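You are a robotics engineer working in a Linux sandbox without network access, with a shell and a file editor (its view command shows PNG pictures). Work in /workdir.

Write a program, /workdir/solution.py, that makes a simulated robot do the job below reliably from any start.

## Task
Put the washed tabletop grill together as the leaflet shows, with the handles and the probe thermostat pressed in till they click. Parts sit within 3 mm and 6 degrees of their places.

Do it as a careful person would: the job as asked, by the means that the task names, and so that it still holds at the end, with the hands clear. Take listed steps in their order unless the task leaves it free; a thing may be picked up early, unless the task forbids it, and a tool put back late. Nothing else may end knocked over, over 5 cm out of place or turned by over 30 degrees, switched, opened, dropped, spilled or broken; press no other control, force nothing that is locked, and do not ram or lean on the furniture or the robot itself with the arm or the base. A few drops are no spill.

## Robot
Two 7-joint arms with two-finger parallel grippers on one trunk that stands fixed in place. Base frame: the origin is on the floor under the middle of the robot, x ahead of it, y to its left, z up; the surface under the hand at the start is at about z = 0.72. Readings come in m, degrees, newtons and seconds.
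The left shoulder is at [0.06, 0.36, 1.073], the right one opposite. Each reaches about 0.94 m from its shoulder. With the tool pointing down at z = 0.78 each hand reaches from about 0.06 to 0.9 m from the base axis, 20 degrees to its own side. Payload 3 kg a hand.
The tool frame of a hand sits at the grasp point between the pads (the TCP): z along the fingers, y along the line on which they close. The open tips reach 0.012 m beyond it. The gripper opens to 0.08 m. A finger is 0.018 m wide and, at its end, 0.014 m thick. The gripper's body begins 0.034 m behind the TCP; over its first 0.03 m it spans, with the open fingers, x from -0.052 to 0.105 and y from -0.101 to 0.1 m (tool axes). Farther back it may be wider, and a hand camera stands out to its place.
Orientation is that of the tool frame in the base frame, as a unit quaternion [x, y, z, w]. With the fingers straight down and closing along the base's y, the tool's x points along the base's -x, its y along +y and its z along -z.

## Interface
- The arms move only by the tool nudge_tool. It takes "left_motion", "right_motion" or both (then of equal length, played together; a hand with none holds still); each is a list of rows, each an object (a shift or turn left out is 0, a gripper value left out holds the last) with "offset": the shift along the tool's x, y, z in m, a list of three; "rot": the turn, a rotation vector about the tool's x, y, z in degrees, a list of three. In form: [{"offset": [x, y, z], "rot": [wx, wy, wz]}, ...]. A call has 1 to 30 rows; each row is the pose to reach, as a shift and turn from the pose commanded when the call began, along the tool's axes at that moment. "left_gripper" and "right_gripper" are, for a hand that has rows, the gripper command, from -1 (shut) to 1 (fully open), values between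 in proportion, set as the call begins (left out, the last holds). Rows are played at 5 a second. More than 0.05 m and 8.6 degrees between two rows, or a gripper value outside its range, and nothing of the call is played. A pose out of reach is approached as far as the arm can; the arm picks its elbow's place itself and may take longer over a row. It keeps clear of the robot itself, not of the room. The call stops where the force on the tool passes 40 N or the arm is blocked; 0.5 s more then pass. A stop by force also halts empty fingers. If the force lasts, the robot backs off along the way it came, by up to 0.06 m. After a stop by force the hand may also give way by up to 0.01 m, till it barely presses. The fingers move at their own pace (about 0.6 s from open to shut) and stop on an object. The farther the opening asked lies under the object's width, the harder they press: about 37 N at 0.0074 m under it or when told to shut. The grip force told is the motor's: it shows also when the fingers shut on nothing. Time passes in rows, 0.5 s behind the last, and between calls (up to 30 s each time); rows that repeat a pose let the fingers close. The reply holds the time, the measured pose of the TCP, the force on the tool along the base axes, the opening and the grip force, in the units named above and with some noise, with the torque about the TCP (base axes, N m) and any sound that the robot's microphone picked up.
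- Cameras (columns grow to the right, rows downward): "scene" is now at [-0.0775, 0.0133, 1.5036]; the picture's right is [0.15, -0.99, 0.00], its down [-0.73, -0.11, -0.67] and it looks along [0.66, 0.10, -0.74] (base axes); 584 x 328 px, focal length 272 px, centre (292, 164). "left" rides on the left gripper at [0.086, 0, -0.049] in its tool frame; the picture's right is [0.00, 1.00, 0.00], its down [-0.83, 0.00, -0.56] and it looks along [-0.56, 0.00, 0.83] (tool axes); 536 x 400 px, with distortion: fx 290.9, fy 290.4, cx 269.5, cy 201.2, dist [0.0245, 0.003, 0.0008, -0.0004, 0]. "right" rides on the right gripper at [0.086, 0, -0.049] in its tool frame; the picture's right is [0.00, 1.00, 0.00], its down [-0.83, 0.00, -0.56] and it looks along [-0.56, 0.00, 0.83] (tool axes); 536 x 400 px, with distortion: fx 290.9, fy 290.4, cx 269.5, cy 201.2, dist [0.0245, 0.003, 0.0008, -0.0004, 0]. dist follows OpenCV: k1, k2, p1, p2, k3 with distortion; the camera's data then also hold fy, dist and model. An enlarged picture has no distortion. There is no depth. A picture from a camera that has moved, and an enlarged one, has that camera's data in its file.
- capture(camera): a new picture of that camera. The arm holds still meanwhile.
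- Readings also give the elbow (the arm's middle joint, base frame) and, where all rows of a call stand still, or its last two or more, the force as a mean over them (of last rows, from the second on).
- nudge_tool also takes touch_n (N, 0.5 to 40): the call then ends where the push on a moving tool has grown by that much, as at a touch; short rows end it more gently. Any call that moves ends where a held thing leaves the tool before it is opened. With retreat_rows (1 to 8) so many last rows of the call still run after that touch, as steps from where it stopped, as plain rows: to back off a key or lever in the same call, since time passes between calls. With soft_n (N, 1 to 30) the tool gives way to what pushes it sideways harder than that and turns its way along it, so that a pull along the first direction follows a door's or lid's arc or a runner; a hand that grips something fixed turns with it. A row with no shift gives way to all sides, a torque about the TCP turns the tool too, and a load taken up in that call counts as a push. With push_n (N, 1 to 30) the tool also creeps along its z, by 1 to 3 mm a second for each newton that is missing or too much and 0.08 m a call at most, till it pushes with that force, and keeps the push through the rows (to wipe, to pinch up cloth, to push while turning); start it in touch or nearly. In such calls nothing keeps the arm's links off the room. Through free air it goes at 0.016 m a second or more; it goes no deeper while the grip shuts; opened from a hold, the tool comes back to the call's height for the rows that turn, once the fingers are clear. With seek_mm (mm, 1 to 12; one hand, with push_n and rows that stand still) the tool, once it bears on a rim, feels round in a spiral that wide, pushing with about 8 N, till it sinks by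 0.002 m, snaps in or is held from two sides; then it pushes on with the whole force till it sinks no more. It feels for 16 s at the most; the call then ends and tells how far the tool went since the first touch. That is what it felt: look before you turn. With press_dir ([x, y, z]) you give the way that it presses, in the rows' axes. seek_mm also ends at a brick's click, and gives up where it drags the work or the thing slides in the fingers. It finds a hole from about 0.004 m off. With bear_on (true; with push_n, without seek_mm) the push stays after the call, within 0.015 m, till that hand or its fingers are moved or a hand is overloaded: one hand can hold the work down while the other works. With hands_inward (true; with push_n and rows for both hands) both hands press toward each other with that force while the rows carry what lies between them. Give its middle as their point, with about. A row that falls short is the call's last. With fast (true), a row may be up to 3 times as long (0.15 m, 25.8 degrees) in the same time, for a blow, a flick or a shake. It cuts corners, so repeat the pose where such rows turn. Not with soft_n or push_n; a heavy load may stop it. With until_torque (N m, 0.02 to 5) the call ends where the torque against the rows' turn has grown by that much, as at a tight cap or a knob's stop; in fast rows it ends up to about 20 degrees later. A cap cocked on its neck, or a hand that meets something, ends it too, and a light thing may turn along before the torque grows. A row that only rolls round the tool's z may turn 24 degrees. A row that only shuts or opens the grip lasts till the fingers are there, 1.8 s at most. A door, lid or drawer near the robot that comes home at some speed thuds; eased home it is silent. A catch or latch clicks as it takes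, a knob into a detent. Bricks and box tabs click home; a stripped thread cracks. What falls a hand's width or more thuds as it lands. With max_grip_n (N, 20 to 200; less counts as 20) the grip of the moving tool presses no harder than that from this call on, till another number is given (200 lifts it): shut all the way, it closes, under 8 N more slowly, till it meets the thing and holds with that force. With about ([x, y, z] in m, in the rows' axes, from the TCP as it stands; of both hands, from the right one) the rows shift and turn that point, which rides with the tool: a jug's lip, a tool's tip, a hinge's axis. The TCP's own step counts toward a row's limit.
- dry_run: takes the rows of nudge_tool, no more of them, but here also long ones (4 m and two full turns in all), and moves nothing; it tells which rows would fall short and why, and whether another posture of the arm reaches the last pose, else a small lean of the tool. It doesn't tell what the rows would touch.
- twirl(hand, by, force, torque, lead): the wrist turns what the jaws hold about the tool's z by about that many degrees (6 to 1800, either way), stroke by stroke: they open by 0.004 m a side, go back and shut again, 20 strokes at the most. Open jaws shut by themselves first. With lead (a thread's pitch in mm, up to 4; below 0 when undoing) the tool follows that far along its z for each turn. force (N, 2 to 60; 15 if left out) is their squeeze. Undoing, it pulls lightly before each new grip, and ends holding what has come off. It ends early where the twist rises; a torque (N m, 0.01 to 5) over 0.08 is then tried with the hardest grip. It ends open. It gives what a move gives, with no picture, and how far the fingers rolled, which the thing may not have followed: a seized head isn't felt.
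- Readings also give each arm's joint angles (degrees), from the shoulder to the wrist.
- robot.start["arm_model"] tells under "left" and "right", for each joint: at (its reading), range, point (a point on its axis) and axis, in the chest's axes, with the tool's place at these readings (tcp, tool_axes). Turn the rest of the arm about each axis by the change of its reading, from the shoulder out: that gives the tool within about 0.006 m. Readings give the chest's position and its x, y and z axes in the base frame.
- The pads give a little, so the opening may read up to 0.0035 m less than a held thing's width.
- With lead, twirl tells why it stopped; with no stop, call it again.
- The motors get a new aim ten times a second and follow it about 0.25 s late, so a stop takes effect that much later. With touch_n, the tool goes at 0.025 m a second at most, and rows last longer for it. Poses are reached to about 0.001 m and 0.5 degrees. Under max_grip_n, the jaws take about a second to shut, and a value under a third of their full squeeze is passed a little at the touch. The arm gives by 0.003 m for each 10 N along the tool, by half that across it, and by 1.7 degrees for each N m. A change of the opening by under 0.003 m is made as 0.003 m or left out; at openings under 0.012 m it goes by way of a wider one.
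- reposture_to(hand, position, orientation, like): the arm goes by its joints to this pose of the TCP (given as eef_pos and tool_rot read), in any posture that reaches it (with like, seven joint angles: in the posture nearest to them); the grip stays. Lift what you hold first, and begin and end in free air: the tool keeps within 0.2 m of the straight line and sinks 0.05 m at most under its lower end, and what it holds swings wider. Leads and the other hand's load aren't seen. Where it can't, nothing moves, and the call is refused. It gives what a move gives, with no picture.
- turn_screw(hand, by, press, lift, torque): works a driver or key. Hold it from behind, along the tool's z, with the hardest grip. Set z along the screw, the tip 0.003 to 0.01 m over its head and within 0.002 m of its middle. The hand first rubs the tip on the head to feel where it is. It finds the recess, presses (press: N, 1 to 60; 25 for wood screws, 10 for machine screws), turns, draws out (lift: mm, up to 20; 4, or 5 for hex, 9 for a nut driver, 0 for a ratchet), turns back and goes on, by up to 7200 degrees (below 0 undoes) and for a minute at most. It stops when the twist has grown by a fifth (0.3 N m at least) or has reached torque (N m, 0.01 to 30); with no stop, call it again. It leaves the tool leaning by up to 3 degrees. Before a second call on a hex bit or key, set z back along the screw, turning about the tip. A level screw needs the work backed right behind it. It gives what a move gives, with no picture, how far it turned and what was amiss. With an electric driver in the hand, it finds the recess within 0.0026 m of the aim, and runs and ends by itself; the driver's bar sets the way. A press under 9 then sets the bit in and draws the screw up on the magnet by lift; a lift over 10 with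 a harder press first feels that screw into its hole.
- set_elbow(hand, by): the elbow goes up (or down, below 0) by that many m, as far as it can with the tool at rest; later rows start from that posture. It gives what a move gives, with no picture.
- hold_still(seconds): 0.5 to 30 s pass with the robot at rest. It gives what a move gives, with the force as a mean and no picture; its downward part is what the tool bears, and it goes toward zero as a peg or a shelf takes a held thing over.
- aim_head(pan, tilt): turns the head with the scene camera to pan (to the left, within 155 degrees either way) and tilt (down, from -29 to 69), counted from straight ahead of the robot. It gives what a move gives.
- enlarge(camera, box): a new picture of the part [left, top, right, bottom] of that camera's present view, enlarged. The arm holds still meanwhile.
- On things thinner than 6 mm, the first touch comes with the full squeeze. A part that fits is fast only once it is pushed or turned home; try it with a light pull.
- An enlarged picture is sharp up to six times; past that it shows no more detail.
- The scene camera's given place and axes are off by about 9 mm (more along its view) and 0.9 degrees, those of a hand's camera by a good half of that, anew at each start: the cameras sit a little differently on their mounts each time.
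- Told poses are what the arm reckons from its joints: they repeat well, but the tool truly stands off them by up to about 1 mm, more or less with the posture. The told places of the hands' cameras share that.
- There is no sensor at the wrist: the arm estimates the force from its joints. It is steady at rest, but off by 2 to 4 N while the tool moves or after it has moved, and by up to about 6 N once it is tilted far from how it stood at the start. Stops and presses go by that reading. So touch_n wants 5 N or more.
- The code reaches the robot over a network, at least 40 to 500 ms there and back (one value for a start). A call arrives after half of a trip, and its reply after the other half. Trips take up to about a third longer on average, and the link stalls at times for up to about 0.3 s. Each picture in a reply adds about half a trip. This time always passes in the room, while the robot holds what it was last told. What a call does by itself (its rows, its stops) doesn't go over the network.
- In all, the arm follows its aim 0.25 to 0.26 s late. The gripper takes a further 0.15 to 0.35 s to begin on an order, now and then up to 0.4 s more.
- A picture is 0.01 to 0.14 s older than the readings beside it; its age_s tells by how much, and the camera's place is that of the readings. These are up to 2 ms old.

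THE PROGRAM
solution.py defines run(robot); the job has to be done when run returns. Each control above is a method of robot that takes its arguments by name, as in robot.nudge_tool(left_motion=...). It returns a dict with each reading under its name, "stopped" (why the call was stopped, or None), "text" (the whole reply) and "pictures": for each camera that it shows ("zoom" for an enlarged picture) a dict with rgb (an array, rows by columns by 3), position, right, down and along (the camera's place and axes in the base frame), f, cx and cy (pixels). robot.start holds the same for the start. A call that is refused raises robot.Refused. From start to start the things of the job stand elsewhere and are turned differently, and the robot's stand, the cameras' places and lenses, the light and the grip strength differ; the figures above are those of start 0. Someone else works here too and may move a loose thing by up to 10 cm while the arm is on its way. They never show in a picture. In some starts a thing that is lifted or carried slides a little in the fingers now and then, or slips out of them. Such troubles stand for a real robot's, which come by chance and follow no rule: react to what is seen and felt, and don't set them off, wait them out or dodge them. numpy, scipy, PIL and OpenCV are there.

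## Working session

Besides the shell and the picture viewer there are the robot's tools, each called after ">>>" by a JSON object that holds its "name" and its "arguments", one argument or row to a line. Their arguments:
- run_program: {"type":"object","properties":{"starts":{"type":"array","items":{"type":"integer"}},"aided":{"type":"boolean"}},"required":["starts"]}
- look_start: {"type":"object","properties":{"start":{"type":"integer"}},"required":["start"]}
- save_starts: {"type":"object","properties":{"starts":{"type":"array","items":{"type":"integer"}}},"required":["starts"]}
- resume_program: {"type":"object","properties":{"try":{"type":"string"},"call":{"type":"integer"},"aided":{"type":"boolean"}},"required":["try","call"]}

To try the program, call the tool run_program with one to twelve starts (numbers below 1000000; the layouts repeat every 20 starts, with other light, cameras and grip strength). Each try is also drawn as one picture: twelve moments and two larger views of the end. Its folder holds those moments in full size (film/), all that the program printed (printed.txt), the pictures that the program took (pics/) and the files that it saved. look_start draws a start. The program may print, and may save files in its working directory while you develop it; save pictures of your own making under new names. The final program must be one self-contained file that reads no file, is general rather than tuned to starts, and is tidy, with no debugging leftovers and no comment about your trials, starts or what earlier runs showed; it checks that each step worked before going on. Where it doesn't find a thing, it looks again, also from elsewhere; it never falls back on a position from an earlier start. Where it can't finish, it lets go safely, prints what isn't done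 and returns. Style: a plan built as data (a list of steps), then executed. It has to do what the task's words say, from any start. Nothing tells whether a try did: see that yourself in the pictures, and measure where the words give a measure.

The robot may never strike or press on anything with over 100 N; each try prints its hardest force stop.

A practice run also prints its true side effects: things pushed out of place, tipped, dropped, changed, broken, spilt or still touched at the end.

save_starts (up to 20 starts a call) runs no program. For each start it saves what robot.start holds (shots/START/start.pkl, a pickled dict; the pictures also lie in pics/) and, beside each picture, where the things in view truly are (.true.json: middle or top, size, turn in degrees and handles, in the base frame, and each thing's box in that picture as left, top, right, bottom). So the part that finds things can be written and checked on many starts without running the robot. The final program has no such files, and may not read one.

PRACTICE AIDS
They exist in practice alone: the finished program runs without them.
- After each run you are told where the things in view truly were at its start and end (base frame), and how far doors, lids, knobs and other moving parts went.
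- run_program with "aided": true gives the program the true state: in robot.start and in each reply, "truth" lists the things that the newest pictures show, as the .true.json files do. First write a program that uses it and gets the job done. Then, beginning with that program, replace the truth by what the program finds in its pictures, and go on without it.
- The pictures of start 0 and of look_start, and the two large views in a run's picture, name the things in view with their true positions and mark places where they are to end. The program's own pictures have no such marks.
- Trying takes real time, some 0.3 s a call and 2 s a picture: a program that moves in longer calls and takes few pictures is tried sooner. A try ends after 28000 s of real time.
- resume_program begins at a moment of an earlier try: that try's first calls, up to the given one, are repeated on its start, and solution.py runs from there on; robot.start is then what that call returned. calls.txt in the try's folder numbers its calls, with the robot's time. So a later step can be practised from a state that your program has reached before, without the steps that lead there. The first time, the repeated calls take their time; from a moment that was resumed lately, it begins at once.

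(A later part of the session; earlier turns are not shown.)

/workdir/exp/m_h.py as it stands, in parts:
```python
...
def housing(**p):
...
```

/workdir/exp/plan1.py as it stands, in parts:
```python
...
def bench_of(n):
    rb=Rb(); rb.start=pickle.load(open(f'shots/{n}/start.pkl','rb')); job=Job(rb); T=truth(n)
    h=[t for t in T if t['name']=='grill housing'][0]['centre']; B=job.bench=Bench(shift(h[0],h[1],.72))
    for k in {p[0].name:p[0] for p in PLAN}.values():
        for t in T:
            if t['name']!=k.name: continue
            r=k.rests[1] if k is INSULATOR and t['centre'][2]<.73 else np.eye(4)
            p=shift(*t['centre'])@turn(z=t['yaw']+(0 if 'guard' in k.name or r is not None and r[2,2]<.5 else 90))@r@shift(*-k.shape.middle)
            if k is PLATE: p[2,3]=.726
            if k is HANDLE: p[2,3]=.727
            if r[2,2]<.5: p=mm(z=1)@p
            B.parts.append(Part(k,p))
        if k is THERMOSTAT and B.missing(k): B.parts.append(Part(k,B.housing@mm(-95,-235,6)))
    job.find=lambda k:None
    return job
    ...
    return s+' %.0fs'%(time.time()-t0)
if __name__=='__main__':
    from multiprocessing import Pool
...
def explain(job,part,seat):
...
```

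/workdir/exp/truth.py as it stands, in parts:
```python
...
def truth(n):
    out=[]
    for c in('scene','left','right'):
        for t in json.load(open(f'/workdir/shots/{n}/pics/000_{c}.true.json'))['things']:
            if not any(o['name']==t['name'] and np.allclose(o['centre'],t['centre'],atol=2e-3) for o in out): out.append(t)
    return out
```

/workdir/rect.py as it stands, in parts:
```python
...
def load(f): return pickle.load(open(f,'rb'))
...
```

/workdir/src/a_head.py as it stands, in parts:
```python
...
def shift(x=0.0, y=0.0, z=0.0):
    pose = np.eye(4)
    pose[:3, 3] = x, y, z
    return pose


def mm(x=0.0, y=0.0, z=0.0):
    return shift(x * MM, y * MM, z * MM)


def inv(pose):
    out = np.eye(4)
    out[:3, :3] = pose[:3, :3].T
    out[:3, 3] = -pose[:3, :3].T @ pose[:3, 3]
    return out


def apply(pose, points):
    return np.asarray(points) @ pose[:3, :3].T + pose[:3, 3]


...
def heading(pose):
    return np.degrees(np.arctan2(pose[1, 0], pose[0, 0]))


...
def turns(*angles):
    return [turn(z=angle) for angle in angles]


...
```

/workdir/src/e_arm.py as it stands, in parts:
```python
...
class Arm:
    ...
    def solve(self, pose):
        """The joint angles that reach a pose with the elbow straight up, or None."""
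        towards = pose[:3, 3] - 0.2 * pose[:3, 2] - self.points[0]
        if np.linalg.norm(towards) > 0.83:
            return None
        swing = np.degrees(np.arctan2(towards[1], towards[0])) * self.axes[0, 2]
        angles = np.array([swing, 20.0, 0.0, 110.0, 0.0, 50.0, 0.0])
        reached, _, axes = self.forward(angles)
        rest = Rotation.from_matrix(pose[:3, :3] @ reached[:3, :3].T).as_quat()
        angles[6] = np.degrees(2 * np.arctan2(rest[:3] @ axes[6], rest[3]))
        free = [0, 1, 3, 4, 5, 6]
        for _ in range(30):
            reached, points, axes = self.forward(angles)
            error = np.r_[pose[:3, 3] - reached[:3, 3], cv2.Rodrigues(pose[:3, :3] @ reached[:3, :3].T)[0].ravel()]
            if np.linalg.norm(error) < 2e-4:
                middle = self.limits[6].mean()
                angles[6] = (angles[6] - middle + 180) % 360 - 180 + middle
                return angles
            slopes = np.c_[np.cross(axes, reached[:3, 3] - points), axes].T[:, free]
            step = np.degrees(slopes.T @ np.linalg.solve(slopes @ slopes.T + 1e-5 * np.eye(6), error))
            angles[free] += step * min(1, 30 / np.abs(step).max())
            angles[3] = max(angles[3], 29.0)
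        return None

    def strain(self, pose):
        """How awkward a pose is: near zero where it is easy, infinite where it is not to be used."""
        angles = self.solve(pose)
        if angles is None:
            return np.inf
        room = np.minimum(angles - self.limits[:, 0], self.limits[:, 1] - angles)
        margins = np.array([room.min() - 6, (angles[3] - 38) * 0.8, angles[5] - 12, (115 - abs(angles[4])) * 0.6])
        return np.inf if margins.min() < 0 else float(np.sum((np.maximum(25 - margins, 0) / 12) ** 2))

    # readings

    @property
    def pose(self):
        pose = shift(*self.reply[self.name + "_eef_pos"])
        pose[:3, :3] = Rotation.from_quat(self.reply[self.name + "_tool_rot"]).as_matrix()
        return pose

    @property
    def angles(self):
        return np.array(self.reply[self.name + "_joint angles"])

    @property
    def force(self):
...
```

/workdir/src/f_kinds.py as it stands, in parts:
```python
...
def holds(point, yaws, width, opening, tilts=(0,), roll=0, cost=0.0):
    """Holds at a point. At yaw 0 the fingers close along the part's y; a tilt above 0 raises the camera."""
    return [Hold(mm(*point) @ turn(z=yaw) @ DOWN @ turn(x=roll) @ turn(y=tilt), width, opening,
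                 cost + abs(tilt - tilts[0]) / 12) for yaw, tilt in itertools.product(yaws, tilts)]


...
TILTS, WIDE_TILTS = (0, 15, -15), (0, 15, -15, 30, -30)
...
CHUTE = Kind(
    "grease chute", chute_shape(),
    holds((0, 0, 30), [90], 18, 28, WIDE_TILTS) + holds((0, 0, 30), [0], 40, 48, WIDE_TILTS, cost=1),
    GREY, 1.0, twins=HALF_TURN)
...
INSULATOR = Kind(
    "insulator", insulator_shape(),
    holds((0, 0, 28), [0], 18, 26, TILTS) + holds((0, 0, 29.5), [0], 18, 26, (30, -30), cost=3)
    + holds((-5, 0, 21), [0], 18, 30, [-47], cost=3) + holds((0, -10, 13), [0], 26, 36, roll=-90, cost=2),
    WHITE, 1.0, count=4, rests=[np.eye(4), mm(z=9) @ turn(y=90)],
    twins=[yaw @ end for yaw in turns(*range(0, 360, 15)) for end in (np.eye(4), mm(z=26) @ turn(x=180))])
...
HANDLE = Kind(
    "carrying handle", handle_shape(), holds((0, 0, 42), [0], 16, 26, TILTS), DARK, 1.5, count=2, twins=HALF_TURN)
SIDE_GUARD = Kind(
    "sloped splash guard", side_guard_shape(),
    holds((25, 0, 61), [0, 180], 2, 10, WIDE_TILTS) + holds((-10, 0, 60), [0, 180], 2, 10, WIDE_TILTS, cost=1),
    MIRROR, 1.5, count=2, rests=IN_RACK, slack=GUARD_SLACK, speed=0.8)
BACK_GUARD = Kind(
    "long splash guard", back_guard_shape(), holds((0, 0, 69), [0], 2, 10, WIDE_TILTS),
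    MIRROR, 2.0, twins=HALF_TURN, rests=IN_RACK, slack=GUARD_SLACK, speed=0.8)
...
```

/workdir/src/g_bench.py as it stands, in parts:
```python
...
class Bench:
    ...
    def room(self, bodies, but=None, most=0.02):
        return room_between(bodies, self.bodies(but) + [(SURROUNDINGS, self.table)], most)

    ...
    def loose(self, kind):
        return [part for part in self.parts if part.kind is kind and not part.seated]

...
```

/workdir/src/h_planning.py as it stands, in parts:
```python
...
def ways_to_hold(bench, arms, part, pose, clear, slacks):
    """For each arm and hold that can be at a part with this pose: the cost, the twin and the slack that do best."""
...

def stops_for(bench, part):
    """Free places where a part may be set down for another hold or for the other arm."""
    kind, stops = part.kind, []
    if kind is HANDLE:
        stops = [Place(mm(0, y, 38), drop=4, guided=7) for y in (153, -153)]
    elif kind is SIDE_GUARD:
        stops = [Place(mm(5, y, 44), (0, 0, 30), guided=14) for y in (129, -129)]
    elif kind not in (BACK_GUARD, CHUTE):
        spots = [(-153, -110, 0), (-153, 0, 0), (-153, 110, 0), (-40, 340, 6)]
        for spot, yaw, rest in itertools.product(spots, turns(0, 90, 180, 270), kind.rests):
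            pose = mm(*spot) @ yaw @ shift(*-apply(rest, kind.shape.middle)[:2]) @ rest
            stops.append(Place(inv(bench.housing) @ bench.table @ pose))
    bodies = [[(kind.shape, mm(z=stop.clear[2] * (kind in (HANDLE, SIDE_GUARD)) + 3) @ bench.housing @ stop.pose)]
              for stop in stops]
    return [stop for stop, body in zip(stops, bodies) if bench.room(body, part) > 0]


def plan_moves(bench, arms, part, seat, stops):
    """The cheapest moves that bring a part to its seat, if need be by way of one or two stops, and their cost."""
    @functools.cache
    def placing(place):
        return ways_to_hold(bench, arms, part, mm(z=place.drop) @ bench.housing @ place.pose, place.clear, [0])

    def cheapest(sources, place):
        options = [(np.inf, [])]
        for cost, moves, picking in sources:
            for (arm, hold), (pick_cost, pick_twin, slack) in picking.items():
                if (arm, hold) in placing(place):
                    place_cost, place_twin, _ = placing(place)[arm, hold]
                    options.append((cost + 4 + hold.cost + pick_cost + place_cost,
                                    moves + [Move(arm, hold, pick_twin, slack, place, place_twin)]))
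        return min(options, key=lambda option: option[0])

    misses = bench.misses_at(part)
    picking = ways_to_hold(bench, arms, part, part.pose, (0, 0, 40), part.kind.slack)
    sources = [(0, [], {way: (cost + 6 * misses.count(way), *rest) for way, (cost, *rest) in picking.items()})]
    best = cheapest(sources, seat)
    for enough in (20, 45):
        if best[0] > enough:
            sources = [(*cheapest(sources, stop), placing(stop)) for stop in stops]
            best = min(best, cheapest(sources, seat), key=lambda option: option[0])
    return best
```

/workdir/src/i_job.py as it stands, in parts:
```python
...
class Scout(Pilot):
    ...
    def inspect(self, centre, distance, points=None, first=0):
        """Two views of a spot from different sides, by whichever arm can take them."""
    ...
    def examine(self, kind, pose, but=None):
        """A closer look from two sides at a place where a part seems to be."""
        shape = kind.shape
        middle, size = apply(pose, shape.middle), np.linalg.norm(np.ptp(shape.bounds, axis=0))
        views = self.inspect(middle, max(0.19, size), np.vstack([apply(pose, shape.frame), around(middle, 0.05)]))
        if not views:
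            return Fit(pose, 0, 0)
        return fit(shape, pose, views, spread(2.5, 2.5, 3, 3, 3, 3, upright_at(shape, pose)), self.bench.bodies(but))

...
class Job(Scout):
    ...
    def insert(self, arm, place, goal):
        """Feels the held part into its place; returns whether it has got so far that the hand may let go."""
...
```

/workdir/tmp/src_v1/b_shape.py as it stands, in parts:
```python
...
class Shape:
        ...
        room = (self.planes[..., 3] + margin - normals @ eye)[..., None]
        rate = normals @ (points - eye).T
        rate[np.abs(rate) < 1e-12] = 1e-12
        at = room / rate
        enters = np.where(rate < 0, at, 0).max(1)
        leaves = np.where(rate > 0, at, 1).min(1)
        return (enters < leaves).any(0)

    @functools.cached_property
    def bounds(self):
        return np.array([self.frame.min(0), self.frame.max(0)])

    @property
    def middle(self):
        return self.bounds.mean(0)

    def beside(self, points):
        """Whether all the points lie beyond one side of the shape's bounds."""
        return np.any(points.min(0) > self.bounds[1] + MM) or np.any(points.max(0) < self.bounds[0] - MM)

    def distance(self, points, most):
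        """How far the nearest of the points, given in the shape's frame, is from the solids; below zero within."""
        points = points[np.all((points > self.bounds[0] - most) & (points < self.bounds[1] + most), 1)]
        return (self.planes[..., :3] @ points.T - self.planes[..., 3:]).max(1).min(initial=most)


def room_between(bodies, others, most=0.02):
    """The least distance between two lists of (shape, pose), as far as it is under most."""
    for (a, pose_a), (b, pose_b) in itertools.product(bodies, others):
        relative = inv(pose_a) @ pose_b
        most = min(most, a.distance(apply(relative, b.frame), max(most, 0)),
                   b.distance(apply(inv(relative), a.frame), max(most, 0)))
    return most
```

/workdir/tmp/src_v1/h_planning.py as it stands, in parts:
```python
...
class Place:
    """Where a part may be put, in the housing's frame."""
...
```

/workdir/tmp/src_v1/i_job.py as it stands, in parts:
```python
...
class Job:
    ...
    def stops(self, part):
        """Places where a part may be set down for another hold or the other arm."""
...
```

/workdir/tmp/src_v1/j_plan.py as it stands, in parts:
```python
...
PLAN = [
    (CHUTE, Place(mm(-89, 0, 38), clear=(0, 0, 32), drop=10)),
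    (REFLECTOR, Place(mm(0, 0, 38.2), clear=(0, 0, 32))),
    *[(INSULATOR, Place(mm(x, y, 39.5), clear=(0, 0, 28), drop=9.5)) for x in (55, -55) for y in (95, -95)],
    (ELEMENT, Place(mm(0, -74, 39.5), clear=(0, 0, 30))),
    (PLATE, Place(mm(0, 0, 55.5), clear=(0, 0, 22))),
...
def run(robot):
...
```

```bash
cd /workdir; cat > tmp/w2.py <<'E'
from exp.truth import truth
for n in range(20):
    T=truth(n); h=[t for t in T if t['name']=='grill housing'][0]['centre']
    print(n,'H(%.0f,%.0f)'%(h[0]*1000,h[1]*1000),' '.join('%s(%.0f,%.0f,%.0f)'%(t['name'].split()[-1][:3],(t['centre'][0]-h[0])*1000,(t['centre'][1]-h[1])*1000,t['yaw']) for t in T if t['name'].split()[-1] in('plate','element','cup','thermostat','warmer','reflector')))
E
./py tmp/w2.py
```

```text
0 H(615,265) pla(-99,359,-91) ref(80,355,-91) ele(121,-301,-90) cup(-111,-340,-90) war(70,-507,174)
1 H(615,165) pla(-87,333,-85) ref(91,350,-85) ele(138,-290,-85) cup(-68,-336,-172) war(30,-446,5)
2 H(665,265) pla(-76,351,-84) ref(102,369,-84) ele(148,-318,74) cup(-110,-340,-90) war(15,-493,173)
3 H(615,115) pla(-96,339,-84) ref(90,383,84) ele(176,-295,-95) cup(-134,-351,-5) war(-28,-516,-19)
4 H(565,115) pla(-70,390,-108) ref(100,334,-108) ele(120,-304,-87) cup(-132,-364,15) war(8,-457,3)
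5 H(515,65) pla(-80,341,-86) ref(134,403,-86) ele(165,-441,92) cup(-109,-347,-130) war(-45,-504,18)
6 H(565,215) pla(-107,368,-93) ref(72,360,-93) ele(121,-301,-90) cup(-132,-339,115) war(9,-531,-5)
7 H(565,165) pla(-72,376,-92) ref(95,399,-93) ele(121,-301,-90) cup(-111,-340,-90) war(0,-447,0)
8 H(565,265) pla(-77,342,-86) ref(136,346,93) ele(129,-311,103) cup(-110,-340,-90) war(0,-447,0)
9 H(565,215) pla(-84,347,-98) ref(94,323,-98) ele(121,-300,-90) cup(-110,-340,-90) war(0,-447,0)
10 H(665,165) pla(-70,375,-90) ref(109,374,-90) ele(167,-362,-175) cup(-132,-342,132) war(33,-502,156)
11 H(665,115) pla(-72,420,-111) ref(121,321,-95) ele(150,-308,-89) cup(-81,-350,-89) war(31,-456,1)
12 H(615,115) pla(-84,360,-94) ref(95,348,-94) ele(139,-302,-86) cup(-89,-357,-86) war(29,-456,4)
13 H(515,215) pla(-125,406,84) ref(111,325,-79) ele(121,-301,-90) cup(-111,-340,-90) war(-23,-538,-166)
14 H(665,115) pla(-47,377,-90) ref(132,377,-90) ele(121,-301,-90) cup(-111,-340,-90) war(6,-494,-176)
15 H(665,265) pla(-54,377,-95) ref(124,363,-95) ele(175,-403,94) cup(-104,-347,-86) war(-12,-508,-151)
16 H(665,165) pla(-83,362,-83) ref(95,385,-83) ele(119,-309,-91) cup(-127,-346,54) war(-71,-482,-179)
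17 H(515,215) pla(-98,330,-84) ref(80,349,-84) ele(169,-361,-100) cup(-108,-365,-173) war(-52,-513,-21)
18 H(565,65) pla(-54,357,-86) ref(124,369,-86) ele(138,-313,-98) cup(-111,-340,-90) war(0,-447,0) the(-108,-235,-90)
19 H(665,65) pla(-84,342,-83) ref(93,365,-83) ele(138,-290,-85) cup(-90,-334,13) war(74,-482,-170)
```

```bash
cd /workdir; ls runs; grep -n -i "force\b\|40 N\|passed" runs/011*/log.txt | head; ./py - <<'E'
import pickle,numpy as np
s=pickle.load(open('shots/0/start.pkl','rb'))
np.set_printoptions(precision=3,suppress=True)
m=s['arm_model']['right']
print(np.array(m['range']).T, m['at']); print(np.array(m['point'])); print(np.array(m['axis'])); print(m['tcp'])
E
```

```text
002_start1
003_start0
004_start0
005_start0
006_start5
007_start5
008_start5
009_start20
009_start21
009_start22
009_start23
009_start24
009_start25
009_start26
009_start27
009_start28
009_start29
010_start0
010_start10
010_start3
011_start10
6:   #6 t13 l go<feel<run n29  {'touch_n': 6} err [63.7  0.1  0.2 -0.1 -0.2  0.2] F [-2.5 -0.5  1.6] gap 0.0 q [ 23  31   1 146 -15   4  39] stopped in row 8 (left hand): the force on the tool changed by as much as was asked; the commanded pose now li
7:edge stopped in row 8 (left hand): the force on the tool changed by as much as was asked; the commanded pose now lies on the row's line, as far along as the tool got [0.44 0.17 0.72]
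13:   #13 t24 l go<feel<run n20  {'touch_n': 6} err [  0.1  -0.5 -28.5  -0.1  -0.    0. ] F [ 2.  -0.4  1. ] gap 0.0 q [ 25  37   0 144 -15  -1  40] stopped in row 9 (left hand): the force on the tool changed by as much as was asked; the commanded pose now li
18:   #17 t31 l go<feel<run n20  {'touch_n': 6} err [ -0.5   0.1 -18.8   0.    0.    0. ] F [-0.6 -0.5  1.5] gap 0.0 q [ 26  38  -1 144 -14  -2  40] stopped in row 14 (left hand): the force on the tool changed by as much as was asked; the commanded pose now l
23:   #21 t39 l go<feel<run n30  {'touch_n': 6} err [ -0.6  -0.2 -40.    0.   -0.1   0. ] F [-1.   0.2  1. ] gap 0.0 q [ 27  38  -1 144 -14  -3  40] stopped in row 14 (left hand): the force on the tool changed by as much as was asked; the commanded pose now l
28:   #25 t46 l go<feel<run n20  {'touch_n': 6} err [ -0.   -0.1 -19.    0.    0.    0. ] F [-0.3  0.8  0.9] gap 0.0 q [ 27  38  -1 145 -14  -3  40] stopped in row 14 (left hand): the force on the tool changed by as much as was asked; the commanded pose now l
33:   #29 t54 l go<feel<run n20  {'touch_n': 6} err [ -0.1   0.1 -19.1  -0.2  -0.1   0. ] F [-1.8 -0.6 -0.4] gap 0.0 q [ 28  38  -2 146 -13  -4  39] stopped in row 14 (left hand): the force on the tool changed by as much as was asked; the commanded pose now l
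38:   #33 t61 l go<feel<run n20  {'touch_n': 6} err [  0.5  -0.1 -18.9   0.3  -0.2   0. ] F [-0.3 -0.6  1.9] gap 0.0 q [ 28  38  -2 147 -12  -5  40] stopped in row 14 (left hand): the force on the tool changed by as much as was asked; the commanded pose now l
43:   #37 t68 l go<feel<run n20  {'touch_n': 6} err [ -0.2   0.1 -18.6   0.2  -0.1   0. ] F [ 0.  -1.8  2.8] gap 0.0 q [ 30  38  -2 148 -12  -6  40] stopped in row 14 (left hand): the force on the tool changed by as much as was asked; the commanded pose now l
50:   #44 t81 l go<feel<run n20  {'touch_n': 6} err [  0.1  -0.1 -29.5   0.2  -0.1   0.1] F [ 1.2 -0.6  2.1] gap 0.0 q [ 33  36   2 147  28  -3  96] stopped in row 9 (left hand): the force on the tool changed by as much as was asked; the commanded pose now li
[[-164.  -99. -164.    6. -164.  -33. -209.]
 [ 164.   99.  164.  174.  164.  179.  119.]] [15.44, 17.28, 4.76, 96.65, -1.48, 66.08, 20.59]
[[ 0.06  -0.36   0.   ]
 [ 0.06  -0.36   0.   ]
 [ 0.15  -0.335  0.302]
 [ 0.224 -0.307  0.277]
 [ 0.585 -0.174  0.197]
 [ 0.585 -0.174  0.197]
 [ 0.667 -0.143  0.09 ]]
[[ 0.     0.     1.   ]
 [-0.266  0.964  0.   ]
 [ 0.286  0.079  0.955]
 [-0.342  0.94   0.025]
 [ 0.856  0.322 -0.405]
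 [-0.352  0.936  0.001]
 [ 0.001  0.001 -1.   ]]
[0.6675, -0.143, -0.0095]
```

```bash
cd /workdir; cat exp/probe.py; cut -c1-260 runs/011*/log.txt | tail -40
```

```text
def run(robot):
    robot=G['r']=Proxy(robot); job=Job(robot); job.park(); a=job.left
    def T(x,z,yaw): return shift(x,.165,z)@turn(z=yaw)@DOWN
    job.travel(a,T(.42,.80,0),0); a.set_gap(0); a.go(T(.42,.718,0),speed=.4)
    log('edge',a.feel(T(.50,.718,0),6,3),a.pose[:3,3]); edge=a.pose[0,3]+.009
    a.go(T(edge-.03,.718,0),speed=.3); a.go(T(edge-.03,.80,0))
    for yaw,ds in((0,(16,20,24,28,32,40,50)),(90,(40,70,85,92,98)),(-90,(40,70,85,92,98)),(-180,(16,22,28,35,45,55,65,75,85,95,102))):
        job.travel(a,T(edge-.05,.80,yaw),0)
        v=job.overview(around(apply(a.pose,(0,0,-.06)),.13)); Image.fromarray(v.rgb).save('hand%d.png'%yaw)
        for d in ds:
            x=edge-d*MM; a.go(T(x,.74 if d==ds[0] else .70,yaw),speed=.5); a.go(T(x,.70,yaw),speed=.5)
            st=a.feel(T(x,.635,yaw),6,2.3)
            log('PROBE yaw',yaw,'d %.1f'%((edge-a.pose[0,3])/MM),'behind tcp %.1f'%((.72-a.pose[2,3])/MM),bool(st))
            a.go(T(x,.70,yaw),speed=.5)
        a.go(T(x,.80,yaw))
    # show the right hand to the left camera
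    job.travel(a,a.home,OPEN); r=job.right
    for yaw in (0,90,180):
        r.go(*r.route(shift(.55,-.02,.92)@turn(z=yaw)@DOWN,.92),shift(.55,-.02,.92)@turn(z=yaw)@DOWN)
        if yaw==0:
            p=a.viewpoint(np.array([.55,-.02,.97]),-90,75,.3); log(a.strain(p))
            a.go(*a.route(p,1.0),p)
        v=a.picture(); pickle.dump(dict(pack(v),hand=r.pose),open('side%d.pkl'%yaw,'wb')); Image.fromarray(v.rgb).save('side%d.png'%yaw)
PROBE yaw -180 d 45.0 behind tcp 49.0 True
   #108 t194 l go<run<<module> n4   err [-0.3 -0.3 -0.1 -0.   0.  -0.1] F [-0.7 -0.9 -0.6] gap 0.0 q  
   #109 t196 l go<run<<module> n3   err [ 0.6  0.4 -0.1 -0.   0.  -0.1] F [ 1.1 -0.3  0.2] gap 0.0 q  
   #110 t197 l go<run<<module> n3   err [ 0.1  0.4 -0.1  0.1  0.   0.5] F [-0.4  0.   1. ] gap 0.0 q  
   #111 t201 l go<feel<run n20  {'touch_n': 6} err [ -0.    0.6 -14.4   0.1   0.2  -0. ] F [ 1.1 -2.5  1.4] gap 0.0 q [  29   39   -7  145  -47   -6 -110] stopped in row 16 (left hand): the force on the tool changed by as much as was asked; the commanded pose 
PROBE yaw -180 d 55.0 behind tcp 49.3 True
   #112 t202 l go<run<<module> n4   err [-0.  -1.3  0.5  0.1 -0.5  0.1] F [ 0.7 -2.4  0.2] gap 0.0 q  
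   #113 t204 l go<run<<module> n3   err [-0.3  0.7 -0.5 -0.3  0.1  0. ] F [ 1.8 -1.4  2.2] gap 0.0 q  
   #114 t205 l go<run<<module> n3   err [-0.2 -0.3  0.4  0.1  0.   0. ] F [ 0.3 -1.  -0.3] gap 0.0 q  
   #115 t209 l go<feel<run n20  {'touch_n': 6} err [  0.7   0.7 -14.7   0.1   0.2   0.1] F [0.  0.6 1.9] gap 0.0 q [  31   39   -9  146  -48   -7 -108] stopped in row 15 (left hand): the force on the tool changed by as much as was asked; the commanded pose now
PROBE yaw -180 d 64.4 behind tcp 49.1 True
   #116 t210 l go<run<<module> n4   err [ 0.  -1.1 -0.1  0.1 -0.3 -0.5] F [ 0.1 -2.2 -1.8] gap 0.0 q  
   #117 t211 l go<run<<module> n3   err [-0.3  0.5 -0.2  0.1  0.1  0. ] F [ 0.9 -1.2  0.3] gap 0.0 q  
   #118 t213 l go<run<<module> n3   err [-0.2 -0.5  0.2 -0.3  0.1  0. ] F [-1.2 -0.7  1. ] gap 0.0 q  
   #119 t217 l go<feel<run n20  {'touch_n': 6} err [  0.5   0.5 -14.2  -0.    0.3  -0.1] F [ 1.5 -2.5  1.3] gap 0.0 q [  35   40  -11  147  -49  -10 -106] stopped in row 16 (left hand): the force on the tool changed by as much as was asked; the commanded pose 
PROBE yaw -180 d 74.6 behind tcp 49.6 True
   #120 t218 l go<run<<module> n4   err [-0.3 -0.5  0.2 -0.1 -0.3 -0.1] F [ 0.5 -1.4 -0.9] gap 0.0 q  
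   #121 t219 l go<run<<module> n3   err [ 0.1  0.8  0.  -0.1 -0.3  0.3] F [ 0.6 -0.7 -2.2] gap 0.0 q  
   #122 t221 l go<run<<module> n3   err [-0.1 -0.7  0.1  0.3  0.1  0. ] F [ 0.4 -1.   0.1] gap 0.0 q  
   #123 t224 l go<feel<run n20  {'touch_n': 6} err [  0.2   0.1 -14.5   0.1   0.2  -0. ] F [ 0.7 -0.7  0.3] gap 0.0 q [  37   40  -13  148  -49  -11 -104] stopped in row 16 (left hand): the force on the tool changed by as much as was asked; the commanded pose 
PROBE yaw -180 d 84.8 behind tcp 49.2 True
   #124 t226 l go<run<<module> n4   err [-0.3 -0.4  0.3  0.   0.   0.1] F [-1.1 -0.7  0.5] gap 0.0 q  
   #125 t227 l go<run<<module> n3   err [0.1 0.5 0.  0.  0.  0. ] F [ 1.8 -0.4  0.3] gap 0.0 q  
   #126 t228 l go<run<<module> n3   err [-0.1 -0.2  0.   0.   0.   0. ] F [ 1.1  0.5 -0.2] gap 0.0 q  
   #127 t232 l go<feel<run n20  {'touch_n': 6} err [ -0.1   0.4 -14.6   0.    0.1   0. ] F [ 2.3 -1.8  0.7] gap 0.0 q [  40   40  -15  149  -50  -13 -103] stopped in row 16 (left hand): the force on the tool changed by as much as was asked; the commanded pose 
PROBE yaw -180 d 95.1 behind tcp 49.1 True
   #128 t234 l go<run<<module> n4   err [ 0.8 -0.5  0.4  0.   0.   0. ] F [-0.5 -2.2  0. ] gap 0.0 q  
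   #129 t235 l go<run<<module> n3   err [-0.2  0.2 -0.4  0.   0.   0. ] F [ 0.2 -1.7  0. ] gap 0.0 q  
   #130 t236 l go<run<<module> n3   err [-0.2  0.2 -0.4  0.   0.   0. ] F [ 0.2 -1.9  0. ] gap 0.0 q  
   #131 t241 l go<feel<run n20  {'touch_n': 6} err [-0.1 -0.1 -4.2  0.   0.2  0.1] F [-0.5 -1.8  0.1] gap 0.0 q [  44   43  -18  149  -48  -16 -102] stopped in row 20 (left hand): the force on the tool changed by as much as was asked; the commanded pose now l
PROBE yaw -180 d 102.2 behind tcp 59.4 True
   #132 t243 l go<run<<module> n4   err [-0.4 -0.3  0.2 -0.1 -0.5  0. ] F [ 1.  -0.6  0.1] gap 0.0 q  
   #133 t244 l go<run<<module> n5   err [ 0.5 -0.5  0.7  0.  -0.1  0. ] F [-0.6 -0.1  0.4] gap 0.0 q  
   #134 t249 l go<travel<run n20 g80.0  err [ 1.2 -0.9 -0.8 -0.1 -0.2 -0.3] F [ 0.2 -0.3  0.3] gap 80.0 q [-41 -33  34 160  23  51 -54] 
   #135 t251 l go<travel<run n5 g80.0  err [-0.4  0.3  0.2 -0.1  0.1  0. ] F [ 0.5 -0.1  0. ] gap 80.0 q  
   #137 t256 r go<run<<module> n13   err [0.2 0.6 0.2 0.  0.  0. ] F [ 0.3 -0.4  1.1] gap 80.0 q [ 18  20  17 116  -8  45  40] 
0.0
   #138 t259 l go<run<<module> n15   err [-0.9 -0.1 -1.  -0.2 -0.4  0.1] F [-0.5  2.  -0.6] gap 80.0 q [   2   -6    8  131   50   58 -109] 
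   #140 t263 r go<run<<module> n14   err [ 0.6  0.  -0.2  0.1  0.2 -0.2] F [ 0.6 -0.5 -0.1] gap 80.0 q [  6  22  30 116 -15  46 -45] 
   #142 t267 r go<run<<module> n14   err [ 0.   0.  -0.3  0.   0.   0.2] F [-0.1 -0.7  0.9] gap 80.0 q [  -8   26   45  116  -25   48 -129] 
```

```bash
cd /workdir; grep -n -B2 -A2 "passed 40\|the limit\|passes\|force on the tool pass" runs/010*/log.txt runs/011*/log.txt | cut -c1-330 | head -30; grep -o "stopped in row [0-9]* ([a-z ]*): .\{40\}" runs/01*/log.txt | sed 's/.*): //' | sort | uniq -c
```

```text
runs/011_start10/log.txt-96-   #82 t144 l go<run<<module> n3   err [-0.5 -0.4 -0.2 -0.   0.  -0.1] F [ 2.2 -1.2  0.1] gap 0.0 q  
runs/011_start10/log.txt-97-   #83 t146 l go<run<<module> n3   err [ 0.9  0.2  0.9 -0.   0.  -0.1] F [ 1.2 -1.7  1.6] gap 0.0 q  
runs/011_start10/log.txt:98:   #84 t149 l go<feel<run n30  {'touch_n': 6} err [ -0.2  -0.2 -43.9  -0.5   0.   -0.2] F [-1.6 -1.5  0.5] gap 2.0 q [ 36  37  -4 155 -12 -12 -46] stopped in row 12 (left hand): the force on the tool passed its limit at 40 N (the readings are from after the
runs/011_start10/log.txt-99-PROBE yaw -90 d 98.2 behind tcp 41.1 True
runs/011_start10/log.txt-100-   #85 t150 l go<run<<module> n3   err [-0.2 -0.2  0.   0.1  0.2 -0.2] F [-0.6 -1.3 -0.8] gap 0.0 q  
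     53 the force on the tool changed by as much
      1 the force on the tool passed its limit a
      2 the held thing left the tool; the comman
```

```bash
cd /workdir; cat > tmp/w.py <<'E'
from exp.plan1 import *
import cProfile,pstats
cProfile.run('print(one(3))','tmp/prof'); pstats.Stats('tmp/prof').sort_stats('cumtime').print_stats(14)
E
export OMP_NUM_THREADS=1; time ./py tmp/w.py | cut -c1-170 | grep -v '^$'
```

```text
 3 chu:r1 ref:l3 ins:l0 ins:r0 ins:l1 ins:r1 ele:r0 pla:l0 han:l0 han:r0 gua:l0s-4 gua:l0s-4 gua:l2s-4 war:r2 the:l2 cup:r2 52s
Fri Dec 25 09:38:31 2026    tmp/prof
         27384952 function calls in 52.435 seconds
   Ordered by: cumulative time
   List reduced from 239 to 14 due to restriction <14>
   ncalls  tottime  percall  cumtime  percall filename:lineno(function)
        1    0.000    0.000   52.435   52.435 {built-in method builtins.exec}
        1    0.001    0.001   52.435   52.435 <string>:1(<module>)
        1    0.000    0.000   52.434   52.434 /workdir/exp/plan1.py:32(one)
       16    0.001    0.000   52.402    3.275 /workdir/exp/plan1.py:20(step)
       16    0.001    0.000   52.347    3.272 /workdir/src/i_job.py:401(choose)
       24    0.001    0.000   52.346    2.181 /workdir/src/h_planning.py:59(plan_moves)
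       48    0.236    0.005   52.342    1.090 /workdir/src/h_planning.py:19(ways_to_hold)
     5594    1.202    0.000   28.232    0.005 /workdir/src/b_shape.py:133(room_between)
     2797    0.013    0.000   27.994    0.010 /workdir/src/g_bench.py:61(room)
       26    0.001    0.000   27.455    1.056 /workdir/src/h_planning.py:65(cheapest)
       24    0.000    0.000   27.454    1.144 /workdir/src/h_planning.py:61(placing)
    12692    0.181    0.000   23.595    0.002 /workdir/src/e_arm.py:91(strain)
    12692    2.601    0.000   23.282    0.002 /workdir/src/e_arm.py:67(solve)
   576182    9.854    0.000   18.386    0.000 /workdir/src/b_shape.py:127(distance)
real	0m53.170s
user	0m52.669s
sys	0m0.091s
```

```bash
cd /workdir; python3 - <<'E'
import re
def sub(f,a,b):
    s=open(f).read(); assert a in s,(f,a); open(f,'w').write(s.replace(a,b,1))
sub('src/e_arm.py','''        free = [0, 1, 3, 4, 5, 6]
''','''        pull = np.array([0, 0, 1, 0, 0.08, 0, 0]) * 3e-5
''')
sub('src/e_arm.py','''            slopes = np.c_[np.cross(axes, reached[:3, 3] - points), axes].T[:, free]
            step = np.degrees(slopes.T @ np.linalg.solve(slopes @ slopes.T + 1e-5 * np.eye(6), error))
            angles[free] += step * min(1, 30 / np.abs(step).max())
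''','''            slopes = np.c_[np.cross(axes, reached[:3, 3] - points), axes]
            step = np.linalg.solve(slopes @ slopes.T + np.diag(pull + 5e-6), slopes @ error - pull * np.radians(angles))
            angles += np.degrees(step) * min(1, 0.5 / np.abs(step).max())
''')
sub('src/e_arm.py','with the elbow straight up, or None','with the elbow up, or None')
sub('src/e_arm.py','angles[5] - 12,','angles[5] + 10,')
sub('src/b_shape.py','''        relative = inv(pose_a) @ pose_b
        most = min(most, a.distance(apply(relative, b.frame), max(most, 0)),
                   b.distance(apply(inv(relative), a.frame), max(most, 0)))
''','''        if np.linalg.norm(apply(pose_a, a.middle) - apply(pose_b, b.middle)) < (a.size + b.size) / 2 + most:
            relative = inv(pose_a) @ pose_b
            most = min(most, a.distance(apply(relative, b.frame), max(most, 0)),
                       b.distance(apply(inv(relative), a.frame), max(most, 0)))
''')
sub('src/b_shape.py','''    @property
    def middle(self):
        return self.bounds.mean(0)
''','''    @functools.cached_property
    def middle(self):
        return self.bounds.mean(0)

    @functools.cached_property
    def size(self):
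        return np.linalg.norm(self.bounds[1] - self.bounds[0])
''')
sub('src/i_job.py','''        middle, size = apply(pose, shape.middle), np.linalg.norm(np.ptp(shape.bounds, axis=0))
        views = self.inspect(middle, max(0.19, size),''','''        middle = apply(pose, shape.middle)
        views = self.inspect(middle, max(0.19, shape.size),''')
sub('src/f_kinds.py','''holds((-10, 0, 60), [0, 180], 2, 10, WIDE_TILTS, cost=1),''','''holds((-10, 0, 60), [0, 180], 2, 10, WIDE_TILTS, cost=1)
    + holds((7, 0, 72), [0, 180], 2, 10, TILTS, cost=5),''')
sub('src/h_planning.py','''            stops.append(Place(inv(bench.housing) @ bench.table @ pose))
''','''            stops.append(Place(inv(bench.housing) @ bench.table @ pose))
        if part.place is None and kind is not INSULATOR:
            about = shift(*part.middle)
            stops += [Place(inv(bench.housing) @ about @ yaw @ inv(about) @ part.pose) for yaw in turns(90, 180, 270)]
''')
E
cat > tmp/w.py <<'E'
from exp.plan1 import *
def whyq(n,k):
    job=bench_of(n); B=job.bench
    for kind,seat in PLAN[:k]:
        p=sorted(B.loose(kind),key=lambda p:-p.pose[0,3])[0]; p.pose=B.housing@seat.pose; p.seated=True
    kind,seat=PLAN[k]; part=sorted(B.loose(kind),key=lambda p:p.pose[0,3])[0]; explain(job,part,seat)
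    return job,part,seat
if __name__=='__main__':
  job,part,seat=whyq(2,5)
  print(part.pose)
  for st in stops_for(job.bench,part)[:9]:
    w=ways_to_hold(job.bench,job.arms,part,job.bench.housing@st.pose,st.clear,[0])
    print(st.pose[:3,3]*1000,st.pose[:3,2].round(),[(a.name[0],part.kind.holds.index(h),round(c[0],1)) for (a,h),c in w.items()])
E
export OMP_NUM_THREADS=1; time ./py tmp/w.py
```

```text
== insulator [ -83.98 -177.68   18.  ] 3.0000000000000004
   pick r  5:0,-10p/hous 6:0,-8f/hous
   pick l  5:0,-27p/hous 6:0,-14p/hous
   place r  0:0,3 1:0,2f/hous 2:0,1f/hous 3:0,2f/hous 4:0,2f/hous 5:0,-4f/hous
   place l  0:0,3 1:0,1f/hous 2:0,1f/hous 3:0,2f/hous 4:0,2f/hous 5:0,-12p/hous
[[ 0.   -0.05  1.    0.58]
 [ 0.    1.    0.05  0.09]
 [-1.    0.    0.    0.74]
 [ 0.    0.    0.    1.  ]]
[-153. -110.    0.] [0. 0. 1.] [('r', 0, 0.0), ('r', 1, 0.0), ('r', 2, 0.0), ('r', 3, 0.0), ('r', 4, 0.8), ('l', 0, 0.0), ('l', 1, 0.0), ('l', 2, 2.2), ('l', 3, 0.0)]
[-166. -110.    9.] [1. 0. 0.] []
[-153. -110.    0.] [0. 0. 1.] [('r', 0, 0.0), ('r', 1, 0.0), ('r', 2, 0.0), ('r', 3, 0.0), ('r', 4, 0.8), ('l', 0, 0.0), ('l', 1, 0.0), ('l', 2, 2.2), ('l', 3, 0.0)]
[-153. -123.    9.] [0. 1. 0.] [('r', 6, 0.0), ('l', 6, 0.0)]
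[-153. -110.    0.] [0. 0. 1.] [('r', 0, 0.0), ('r', 1, 0.0), ('r', 2, 0.0), ('r', 3, 0.0), ('r', 4, 0.8), ('l', 0, 0.0), ('l', 1, 0.0), ('l', 2, 2.2), ('l', 3, 0.0)]
[-140. -110.    9.] [-1.  0.  0.] []
[-153. -110.    0.] [0. 0. 1.] [('r', 0, 0.0), ('r', 1, 0.0), ('r', 2, 0.0), ('r', 3, 0.0), ('r', 4, 0.8), ('l', 0, 0.0), ('l', 1, 0.0), ('l', 2, 2.2), ('l', 3, 0.0)]
[-153.  -97.    9.] [-0. -1.  0.] [('r', 6, 0.0), ('l', 6, 0.0)]
[-153.    0.    0.] [0. 0. 1.] [('r', 0, 0.9), ('r', 1, 0.0), ('r', 2, 0.0), ('r', 3, 0.0), ('r', 4, 0.0), ('l', 0, 0.1), ('l', 1, np.float64(5.1)), ('l', 2, np.float64(1.1)), ('l', 3, 6.1)]
real	0m5.831s
user	0m5.644s
sys	0m0.059s
```

```bash
cd /workdir; python3 - <<'E'
def sub(f,a,b):
    s=open(f).read(); assert a in s,(f,a); open(f,'w').write(s.replace(a,b,1))
s=open('src/h_planning.py').read()
i=s.index('def stops_for'); j=s.index('def plan_moves')
s=s[:i]+'''def stops_for(bench, part):
    """Free places where a part may be set down for another hold or for the other arm."""
    kind, stops = part.kind, []
    if kind is HANDLE:
        stops = [Place(mm(0, y, 38), drop=4, guided=7) for y in (153, -153)]
    elif kind is SIDE_GUARD:
        stops = [Place(mm(5, y, 44), (0, 0, 30), guided=14) for y in (129, -129)]
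    elif kind is INSULATOR:
        stops = [Place(mm(-89, y, 62)) for y in (70, -70)]
        stops += [Place(mm(*spot) @ kind.rests[1]) for spot in ((-165, -160, 0), (-165, 160, 0), (60, 350, 6))]
    elif kind not in (BACK_GUARD, CHUTE):
        spots = [(-153, -110, 0), (-153, 0, 0), (-153, 110, 0), (-40, 340, 6)]
        poses = [bench.table @ mm(*spot) @ yaw @ shift(*-kind.shape.middle[:2])
                 for spot, yaw in itertools.product(spots, turns(0, 90, 180, 270))]
        if part.place is None:
            poses += [shift(*part.middle) @ yaw @ shift(*-part.middle) @ part.pose for yaw in turns(90, 180, 270)]
        stops = [Place(inv(bench.housing) @ pose) for pose in poses]
    bodies = [[(kind.shape, mm(z=stop.clear[2] * (kind in (HANDLE, SIDE_GUARD)) + 3) @ bench.housing @ stop.pose)]
              for stop in stops]
    return [stop for stop, body in zip(stops, bodies) if bench.room(body, part) > 0]


'''+s[j:]
open('src/h_planning.py','w').write(s)
sub('src/f_kinds.py','holds((-5, 0, 21), [0], 18, 30, [-47], cost=3)','holds((-7.5, 0, 22.5), [0], 18, 30, [-47], cost=3)')
sub('exp/plan1.py','if r[2,2]<.5: p=mm(z=1)@p','if r[2,2]<.5: p[2,3]=.729')
E
export OMP_NUM_THREADS=1; time ./py exp/plan1.py "[2,4,6,8,12,15,7,9,13,11]"
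```

```text
 2 chu:l0 ref:l3 ins:l0 ins:l0 ins:l0 ins:l6+r5+l0 ele:FAIL pla:l0 han:l0 han:r0 gua:l0s-4 gua:l0s-4 gua:l0s-8 war:l8 the:r0 cup:r1 28s
 4 chu:r0 ref:l3 ins:l0 ins:r0 ins:r0 ins:l6+l5+r0 ele:r0 pla:l0 han:l0 han:r0 gua:l0s-4 gua:l0s-4 gua:l0s-4 war:r0 the:l0 cup:r0 34s
 6 chu:r0 ref:l3 ins:l0 ins:r0 ins:l0 ins:l6+r5+r0 ele:r0 pla:l0 han:l0 han:r0 gua:l0s-4 gua:l0s-4 gua:l0s-4 war:r2 the:r0 cup:r0 32s
 8 chu:r0 ref:l3 ins:l0 ins:l0 ins:l0 ins:l6+r5+r0 ele:l1s6 pla:l0 han:l0 han:r0 gua:l0s-4 gua:l0s-4 gua:l0 war:l0 the:r0 cup:r3 30s
12 chu:r0 ref:l3 ins:l0 ins:r0 ins:r0 ins:l6+r5+r0 ele:r0 pla:l0 han:l2 han:r0 gua:l0s-4 gua:l0s-4 gua:l0s-4 war:r0 the:l1 cup:l3 34s
15 chu:l0 ref:l3s-6 ins:l0 ins:l0 ins:l0 ins:l0 ele:FAIL pla:l0 han:l0 han:r0 gua:l0s-4 gua:l0s-4 gua:l0s-4 war:FAIL the:r0 cup:r1 25s
 7 chu:r0 ref:l3 ins:l0 ins:r0 ins:l0 ins:r0 ele:r0 pla:l0 han:l0 han:r0 gua:l0s-4 gua:l0s-4 gua:l0s-4 war:r0 the:r2 cup:l3 27s
 9 chu:r0 ref:l3 ins:l0 ins:r0 ins:l0 ins:r0 ele:r0 pla:l0 han:l0 han:r0 gua:l0s-4 gua:l0s-4 gua:l0 war:r2 the:r0 cup:r3 26s
13 chu:r0 ref:l3 ins:l0 ins:r0 ins:l1 ins:r0 ele:r0 pla:l0 han:l0 han:r0 gua:l0s-4 gua:l0s-4 gua:l0 war:r0 the:r0 cup:r3 26s
11 chu:r0 ref:l3 ins:l2 ins:r0 ins:r1 ins:r0 ele:r0 pla:l0 han:r0+l0 han:r0 gua:l10s-8 gua:l22s-8(3) gua:l2s-16(4) war:r2 the:l1 cup:l1 24s
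real	2m23.829s
user	4m43.805s
sys	0m0.172s
```

```bash
cd /workdir; cat > tmp/w2.py <<'E'
import sys; sys.path.insert(0,'tmp')
from w import *
for n,k in ((2,6),(15,6),(15,13)):
  job,part,seat=whyq(n,k)
  for st in stops_for(job.bench,part):
    w=ways_to_hold(job.bench,job.arms,part,job.bench.housing@st.pose,st.clear,[0])
    if w: print(st.pose[:3,3]*1000,round(heading(st.pose)),' '.join('%s%d:%.0f'%(a.name[0],part.kind.holds.index(h),c[0]) for (a,h),c in w.items()))
E
export OMP_NUM_THREADS=1; time ./py tmp/w2.py | cut -c1-420
```

```text
== heating element [ 166.12 -247.93    6.  ] 164.0
   pick r  0:inf,1p/guard 1:inf,6 2:inf,-3p/surr 3:inf,2 4:inf,-3p/surr 5:inf,6 6:inf,3 7:6,3 8:inf,-3p/andle 9:1,3 10:5,-15p/andle 11:0,-3p/andle 12:inf,10 13:inf,8 14:inf,8 15:inf,10 16:inf,8 17:4,4
   pick l  0:inf,1p/guard 1:inf,6 2:inf,-3p/surr 3:inf,2 4:inf,-3p/surr 5:inf,6 6:inf,3 7:inf,-3p/andle 8:7,-15p/andle 9:inf,3 10:7,-15p/andle 11:inf,-3p/andle 12:inf,10 13:inf,8 14:inf,8 15:inf,10 16:inf,8 17:inf,8
   place r  0:inf,5 1:inf,3 2:2,3 3:inf,5 4:inf,3 5:inf,3 6:inf,4 7:inf,2 8:inf,2 9:inf,4 10:inf,2 11:inf,2 12:inf,4 13:inf,2 14:inf,2 15:inf,4 16:inf,2 17:inf,2
   place l  0:2,5 1:0,3 2:inf,3 3:0,5 4:0,3 5:0,3 6:1,4 7:0,2 8:inf,2 9:0,4 10:0,2 11:0,2 12:1,4 13:0,2 14:inf,2 15:0,4 16:0,2 17:0,2
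[-151.1  -182.35    0.  ] 0 r0:2 r1:2 r2:1 r4:7 l1:2 l3:2 l4:1 l5:2
[-154.9   182.35    0.  ] 180 l0:0 l1:1 l2:1 l3:0 l4:1
[  77.93 -299.88    6.  ] -106 r0:1 r3:1 r10:2 l0:6 l3:6
[ 129.88 -388.07    6.  ] -16 r0:2
[ 218.07 -336.12    6.  ] 74 r7:5 r12:2 r13:1 r15:2 l7:7
== heating element [ 168.06 -330.96    3.  ] -176.00000000000003
   pick r  0:inf,1p/surr 1:5,-1f/surr 2:inf,-1p/surr 3:inf,1p/surr 4:inf,-1p/surr 5:5,-1f/surr 6:2,7 7:1,5 8:7,3 9:1,7 10:2,1p/andle 11:1,5 12:inf,7 13:inf,5 14:inf,5 15:inf,7 16:inf,5 17:inf,5
   pick l  0:inf,1p/surr 1:inf,3 2:inf,-1p/surr 3:inf,1p/surr 4:inf,-1p/surr 5:inf,3 6:inf,7 7:inf,5 8:inf,3 9:inf,7 10:inf,3 11:inf,5 12:inf,7 13:inf,5 14:inf,5 15:inf,7 16:inf,5 17:inf,5
   place r  0:inf,5 1:inf,3 2:2,3 3:inf,5 4:inf,3 5:inf,3 6:inf,4 7:inf,2 8:inf,2 9:inf,4 10:inf,2 11:inf,2 12:inf,4 13:inf,2 14:inf,2 15:inf,4 16:inf,2 17:inf,2
   place l  0:2,5 1:0,3 2:inf,3 3:0,5 4:0,3 5:0,3 6:1,4 7:0,2 8:inf,2 9:0,4 10:0,2 11:0,2 12:1,4 13:0,2 14:inf,2 15:0,4 16:0,2 17:0,2
[-151.1  -182.35    0.  ] 0 r0:2 r1:2 r2:1 r4:7 l1:2 l3:2 l4:1 l5:2
[-154.9   182.35    0.  ] 180 l0:0 l1:1 l2:1 l3:0 l4:1
[ 181.94 -475.04    3.  ] 4 r14:4 r16:4
[ 247.04 -396.06    3.  ] 94 r7:1 r12:5 r13:1 r15:5 r17:1
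== bun warmer [ -12. -508.    3.] -61.0
   pick r  0:0,9 1:0,7 2:1,7 3:0,6 4:1,6 5:0,9 6:0,7 7:0,7 8:0,6 9:1,6 10:0,9 11:0,7 12:1,7 13:0,6 14:1,6 15:0,9 16:0,7 17:0,7 18:5,2 19:1,6 20:0,9 21:0,7 22:1,7 23:0,6 24:5,-0f/surr
   pick l  0:inf,9 1:inf,7 2:inf,7 3:inf,6 4:inf,6 5:inf,9 6:inf,7 7:inf,7 8:inf,6 9:inf,6 10:inf,9 11:inf,7 12:inf,7 13:inf,6 14:inf,6 15:inf,9 16:6,-0f/surr 17:inf,7 18:7,-0f/surr 19:inf,6 20:inf,9 21:inf,7 22:6,-0f/surr 23:inf,6 24:8,-0f/surr
   place r  0:inf,4 1:inf,4 2:inf,4 3:inf,3 4:inf,3 5:inf,4 6:inf,4 7:inf,4 8:inf,3 9:inf,3 10:inf,4 11:inf,4 12:inf,4 13:inf,3 14:inf,3 15:inf,4 16:inf,4 17:inf,4 18:4,3 19:inf,3 20:inf,4 21:inf,4 22:inf,4 23:inf,3 24:1,3
   place l  0:0,4 1:0,4 2:0,4 3:0,3 4:0,3 5:0,4 6:0,4 7:0,4 8:0,3 9:0,3 10:0,4 11:0,4 12:0,4 13:0,3 14:0,3 15:0,4 16:0,4 17:0,4 18:0,3 19:0,3 20:0,4 21:0,4 22:0,4 23:0,3 24:0,3
[-153.  110.    0.] 0 l6:1 l8:1 l12:1 l14:1 l15:0 l16:1 l18:1 l20:0 l21:1 l22:1 l24:1
[-153.  110.    0.] 180 l6:1 l8:1 l12:1 l14:1 l15:0 l16:1 l18:1 l20:0 l21:1 l22:1 l24:1
[-40. 340.   6.] 0 l0:0 l1:0 l2:0 l3:0 l4:0 l5:0 l6:0 l7:0 l8:0 l9:0 l10:0 l11:0 l12:0 l13:0 l14:0 l15:0 l16:0 l17:0 l18:0 l19:0 l20:0 l21:0 l22:0 l23:0 l24:0
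[-40. 340.   6.] 90 l0:0 l1:0 l2:1 l3:0 l4:4 l5:0 l6:0 l7:0 l8:1 l9:4 l10:0 l11:0 l12:1 l13:0 l14:6 l15:0 l16:0 l17:0 l19:4 l20:0 l21:0 l22:3 l23:0
[-40. 340.   6.] 180 l0:0 l1:0 l2:0 l3:0 l4:0 l5:0 l6:0 l7:0 l8:0 l9:0 l10:0 l11:0 l12:0 l13:0 l14:0 l15:0 l16:0 l17:0 l18:0 l19:0 l20:0 l21:0 l22:0 l23:0 l24:0
[-40. 340.   6.] -90 l0:0 l1:0 l2:1 l3:0 l4:4 l5:0 l6:0 l7:0 l8:1 l9:4 l10:0 l11:0 l12:1 l13:0 l14:6 l15:0 l16:0 l17:0 l19:4 l20:0 l21:0 l22:3 l23:0
[ -12. -508.    3.] 119 r0:0 r1:0 r2:1 r3:0 r4:3 r5:0 r6:0 r7:0 r8:1 r9:2 r10:0 r11:0 r12:3 r13:0 r14:3 r15:0 r16:0 r17:0 r19:2 r20:0 r21:0 r22:3 r23:0
real	0m5.875s
user	0m5.788s
sys	0m0.062s
```

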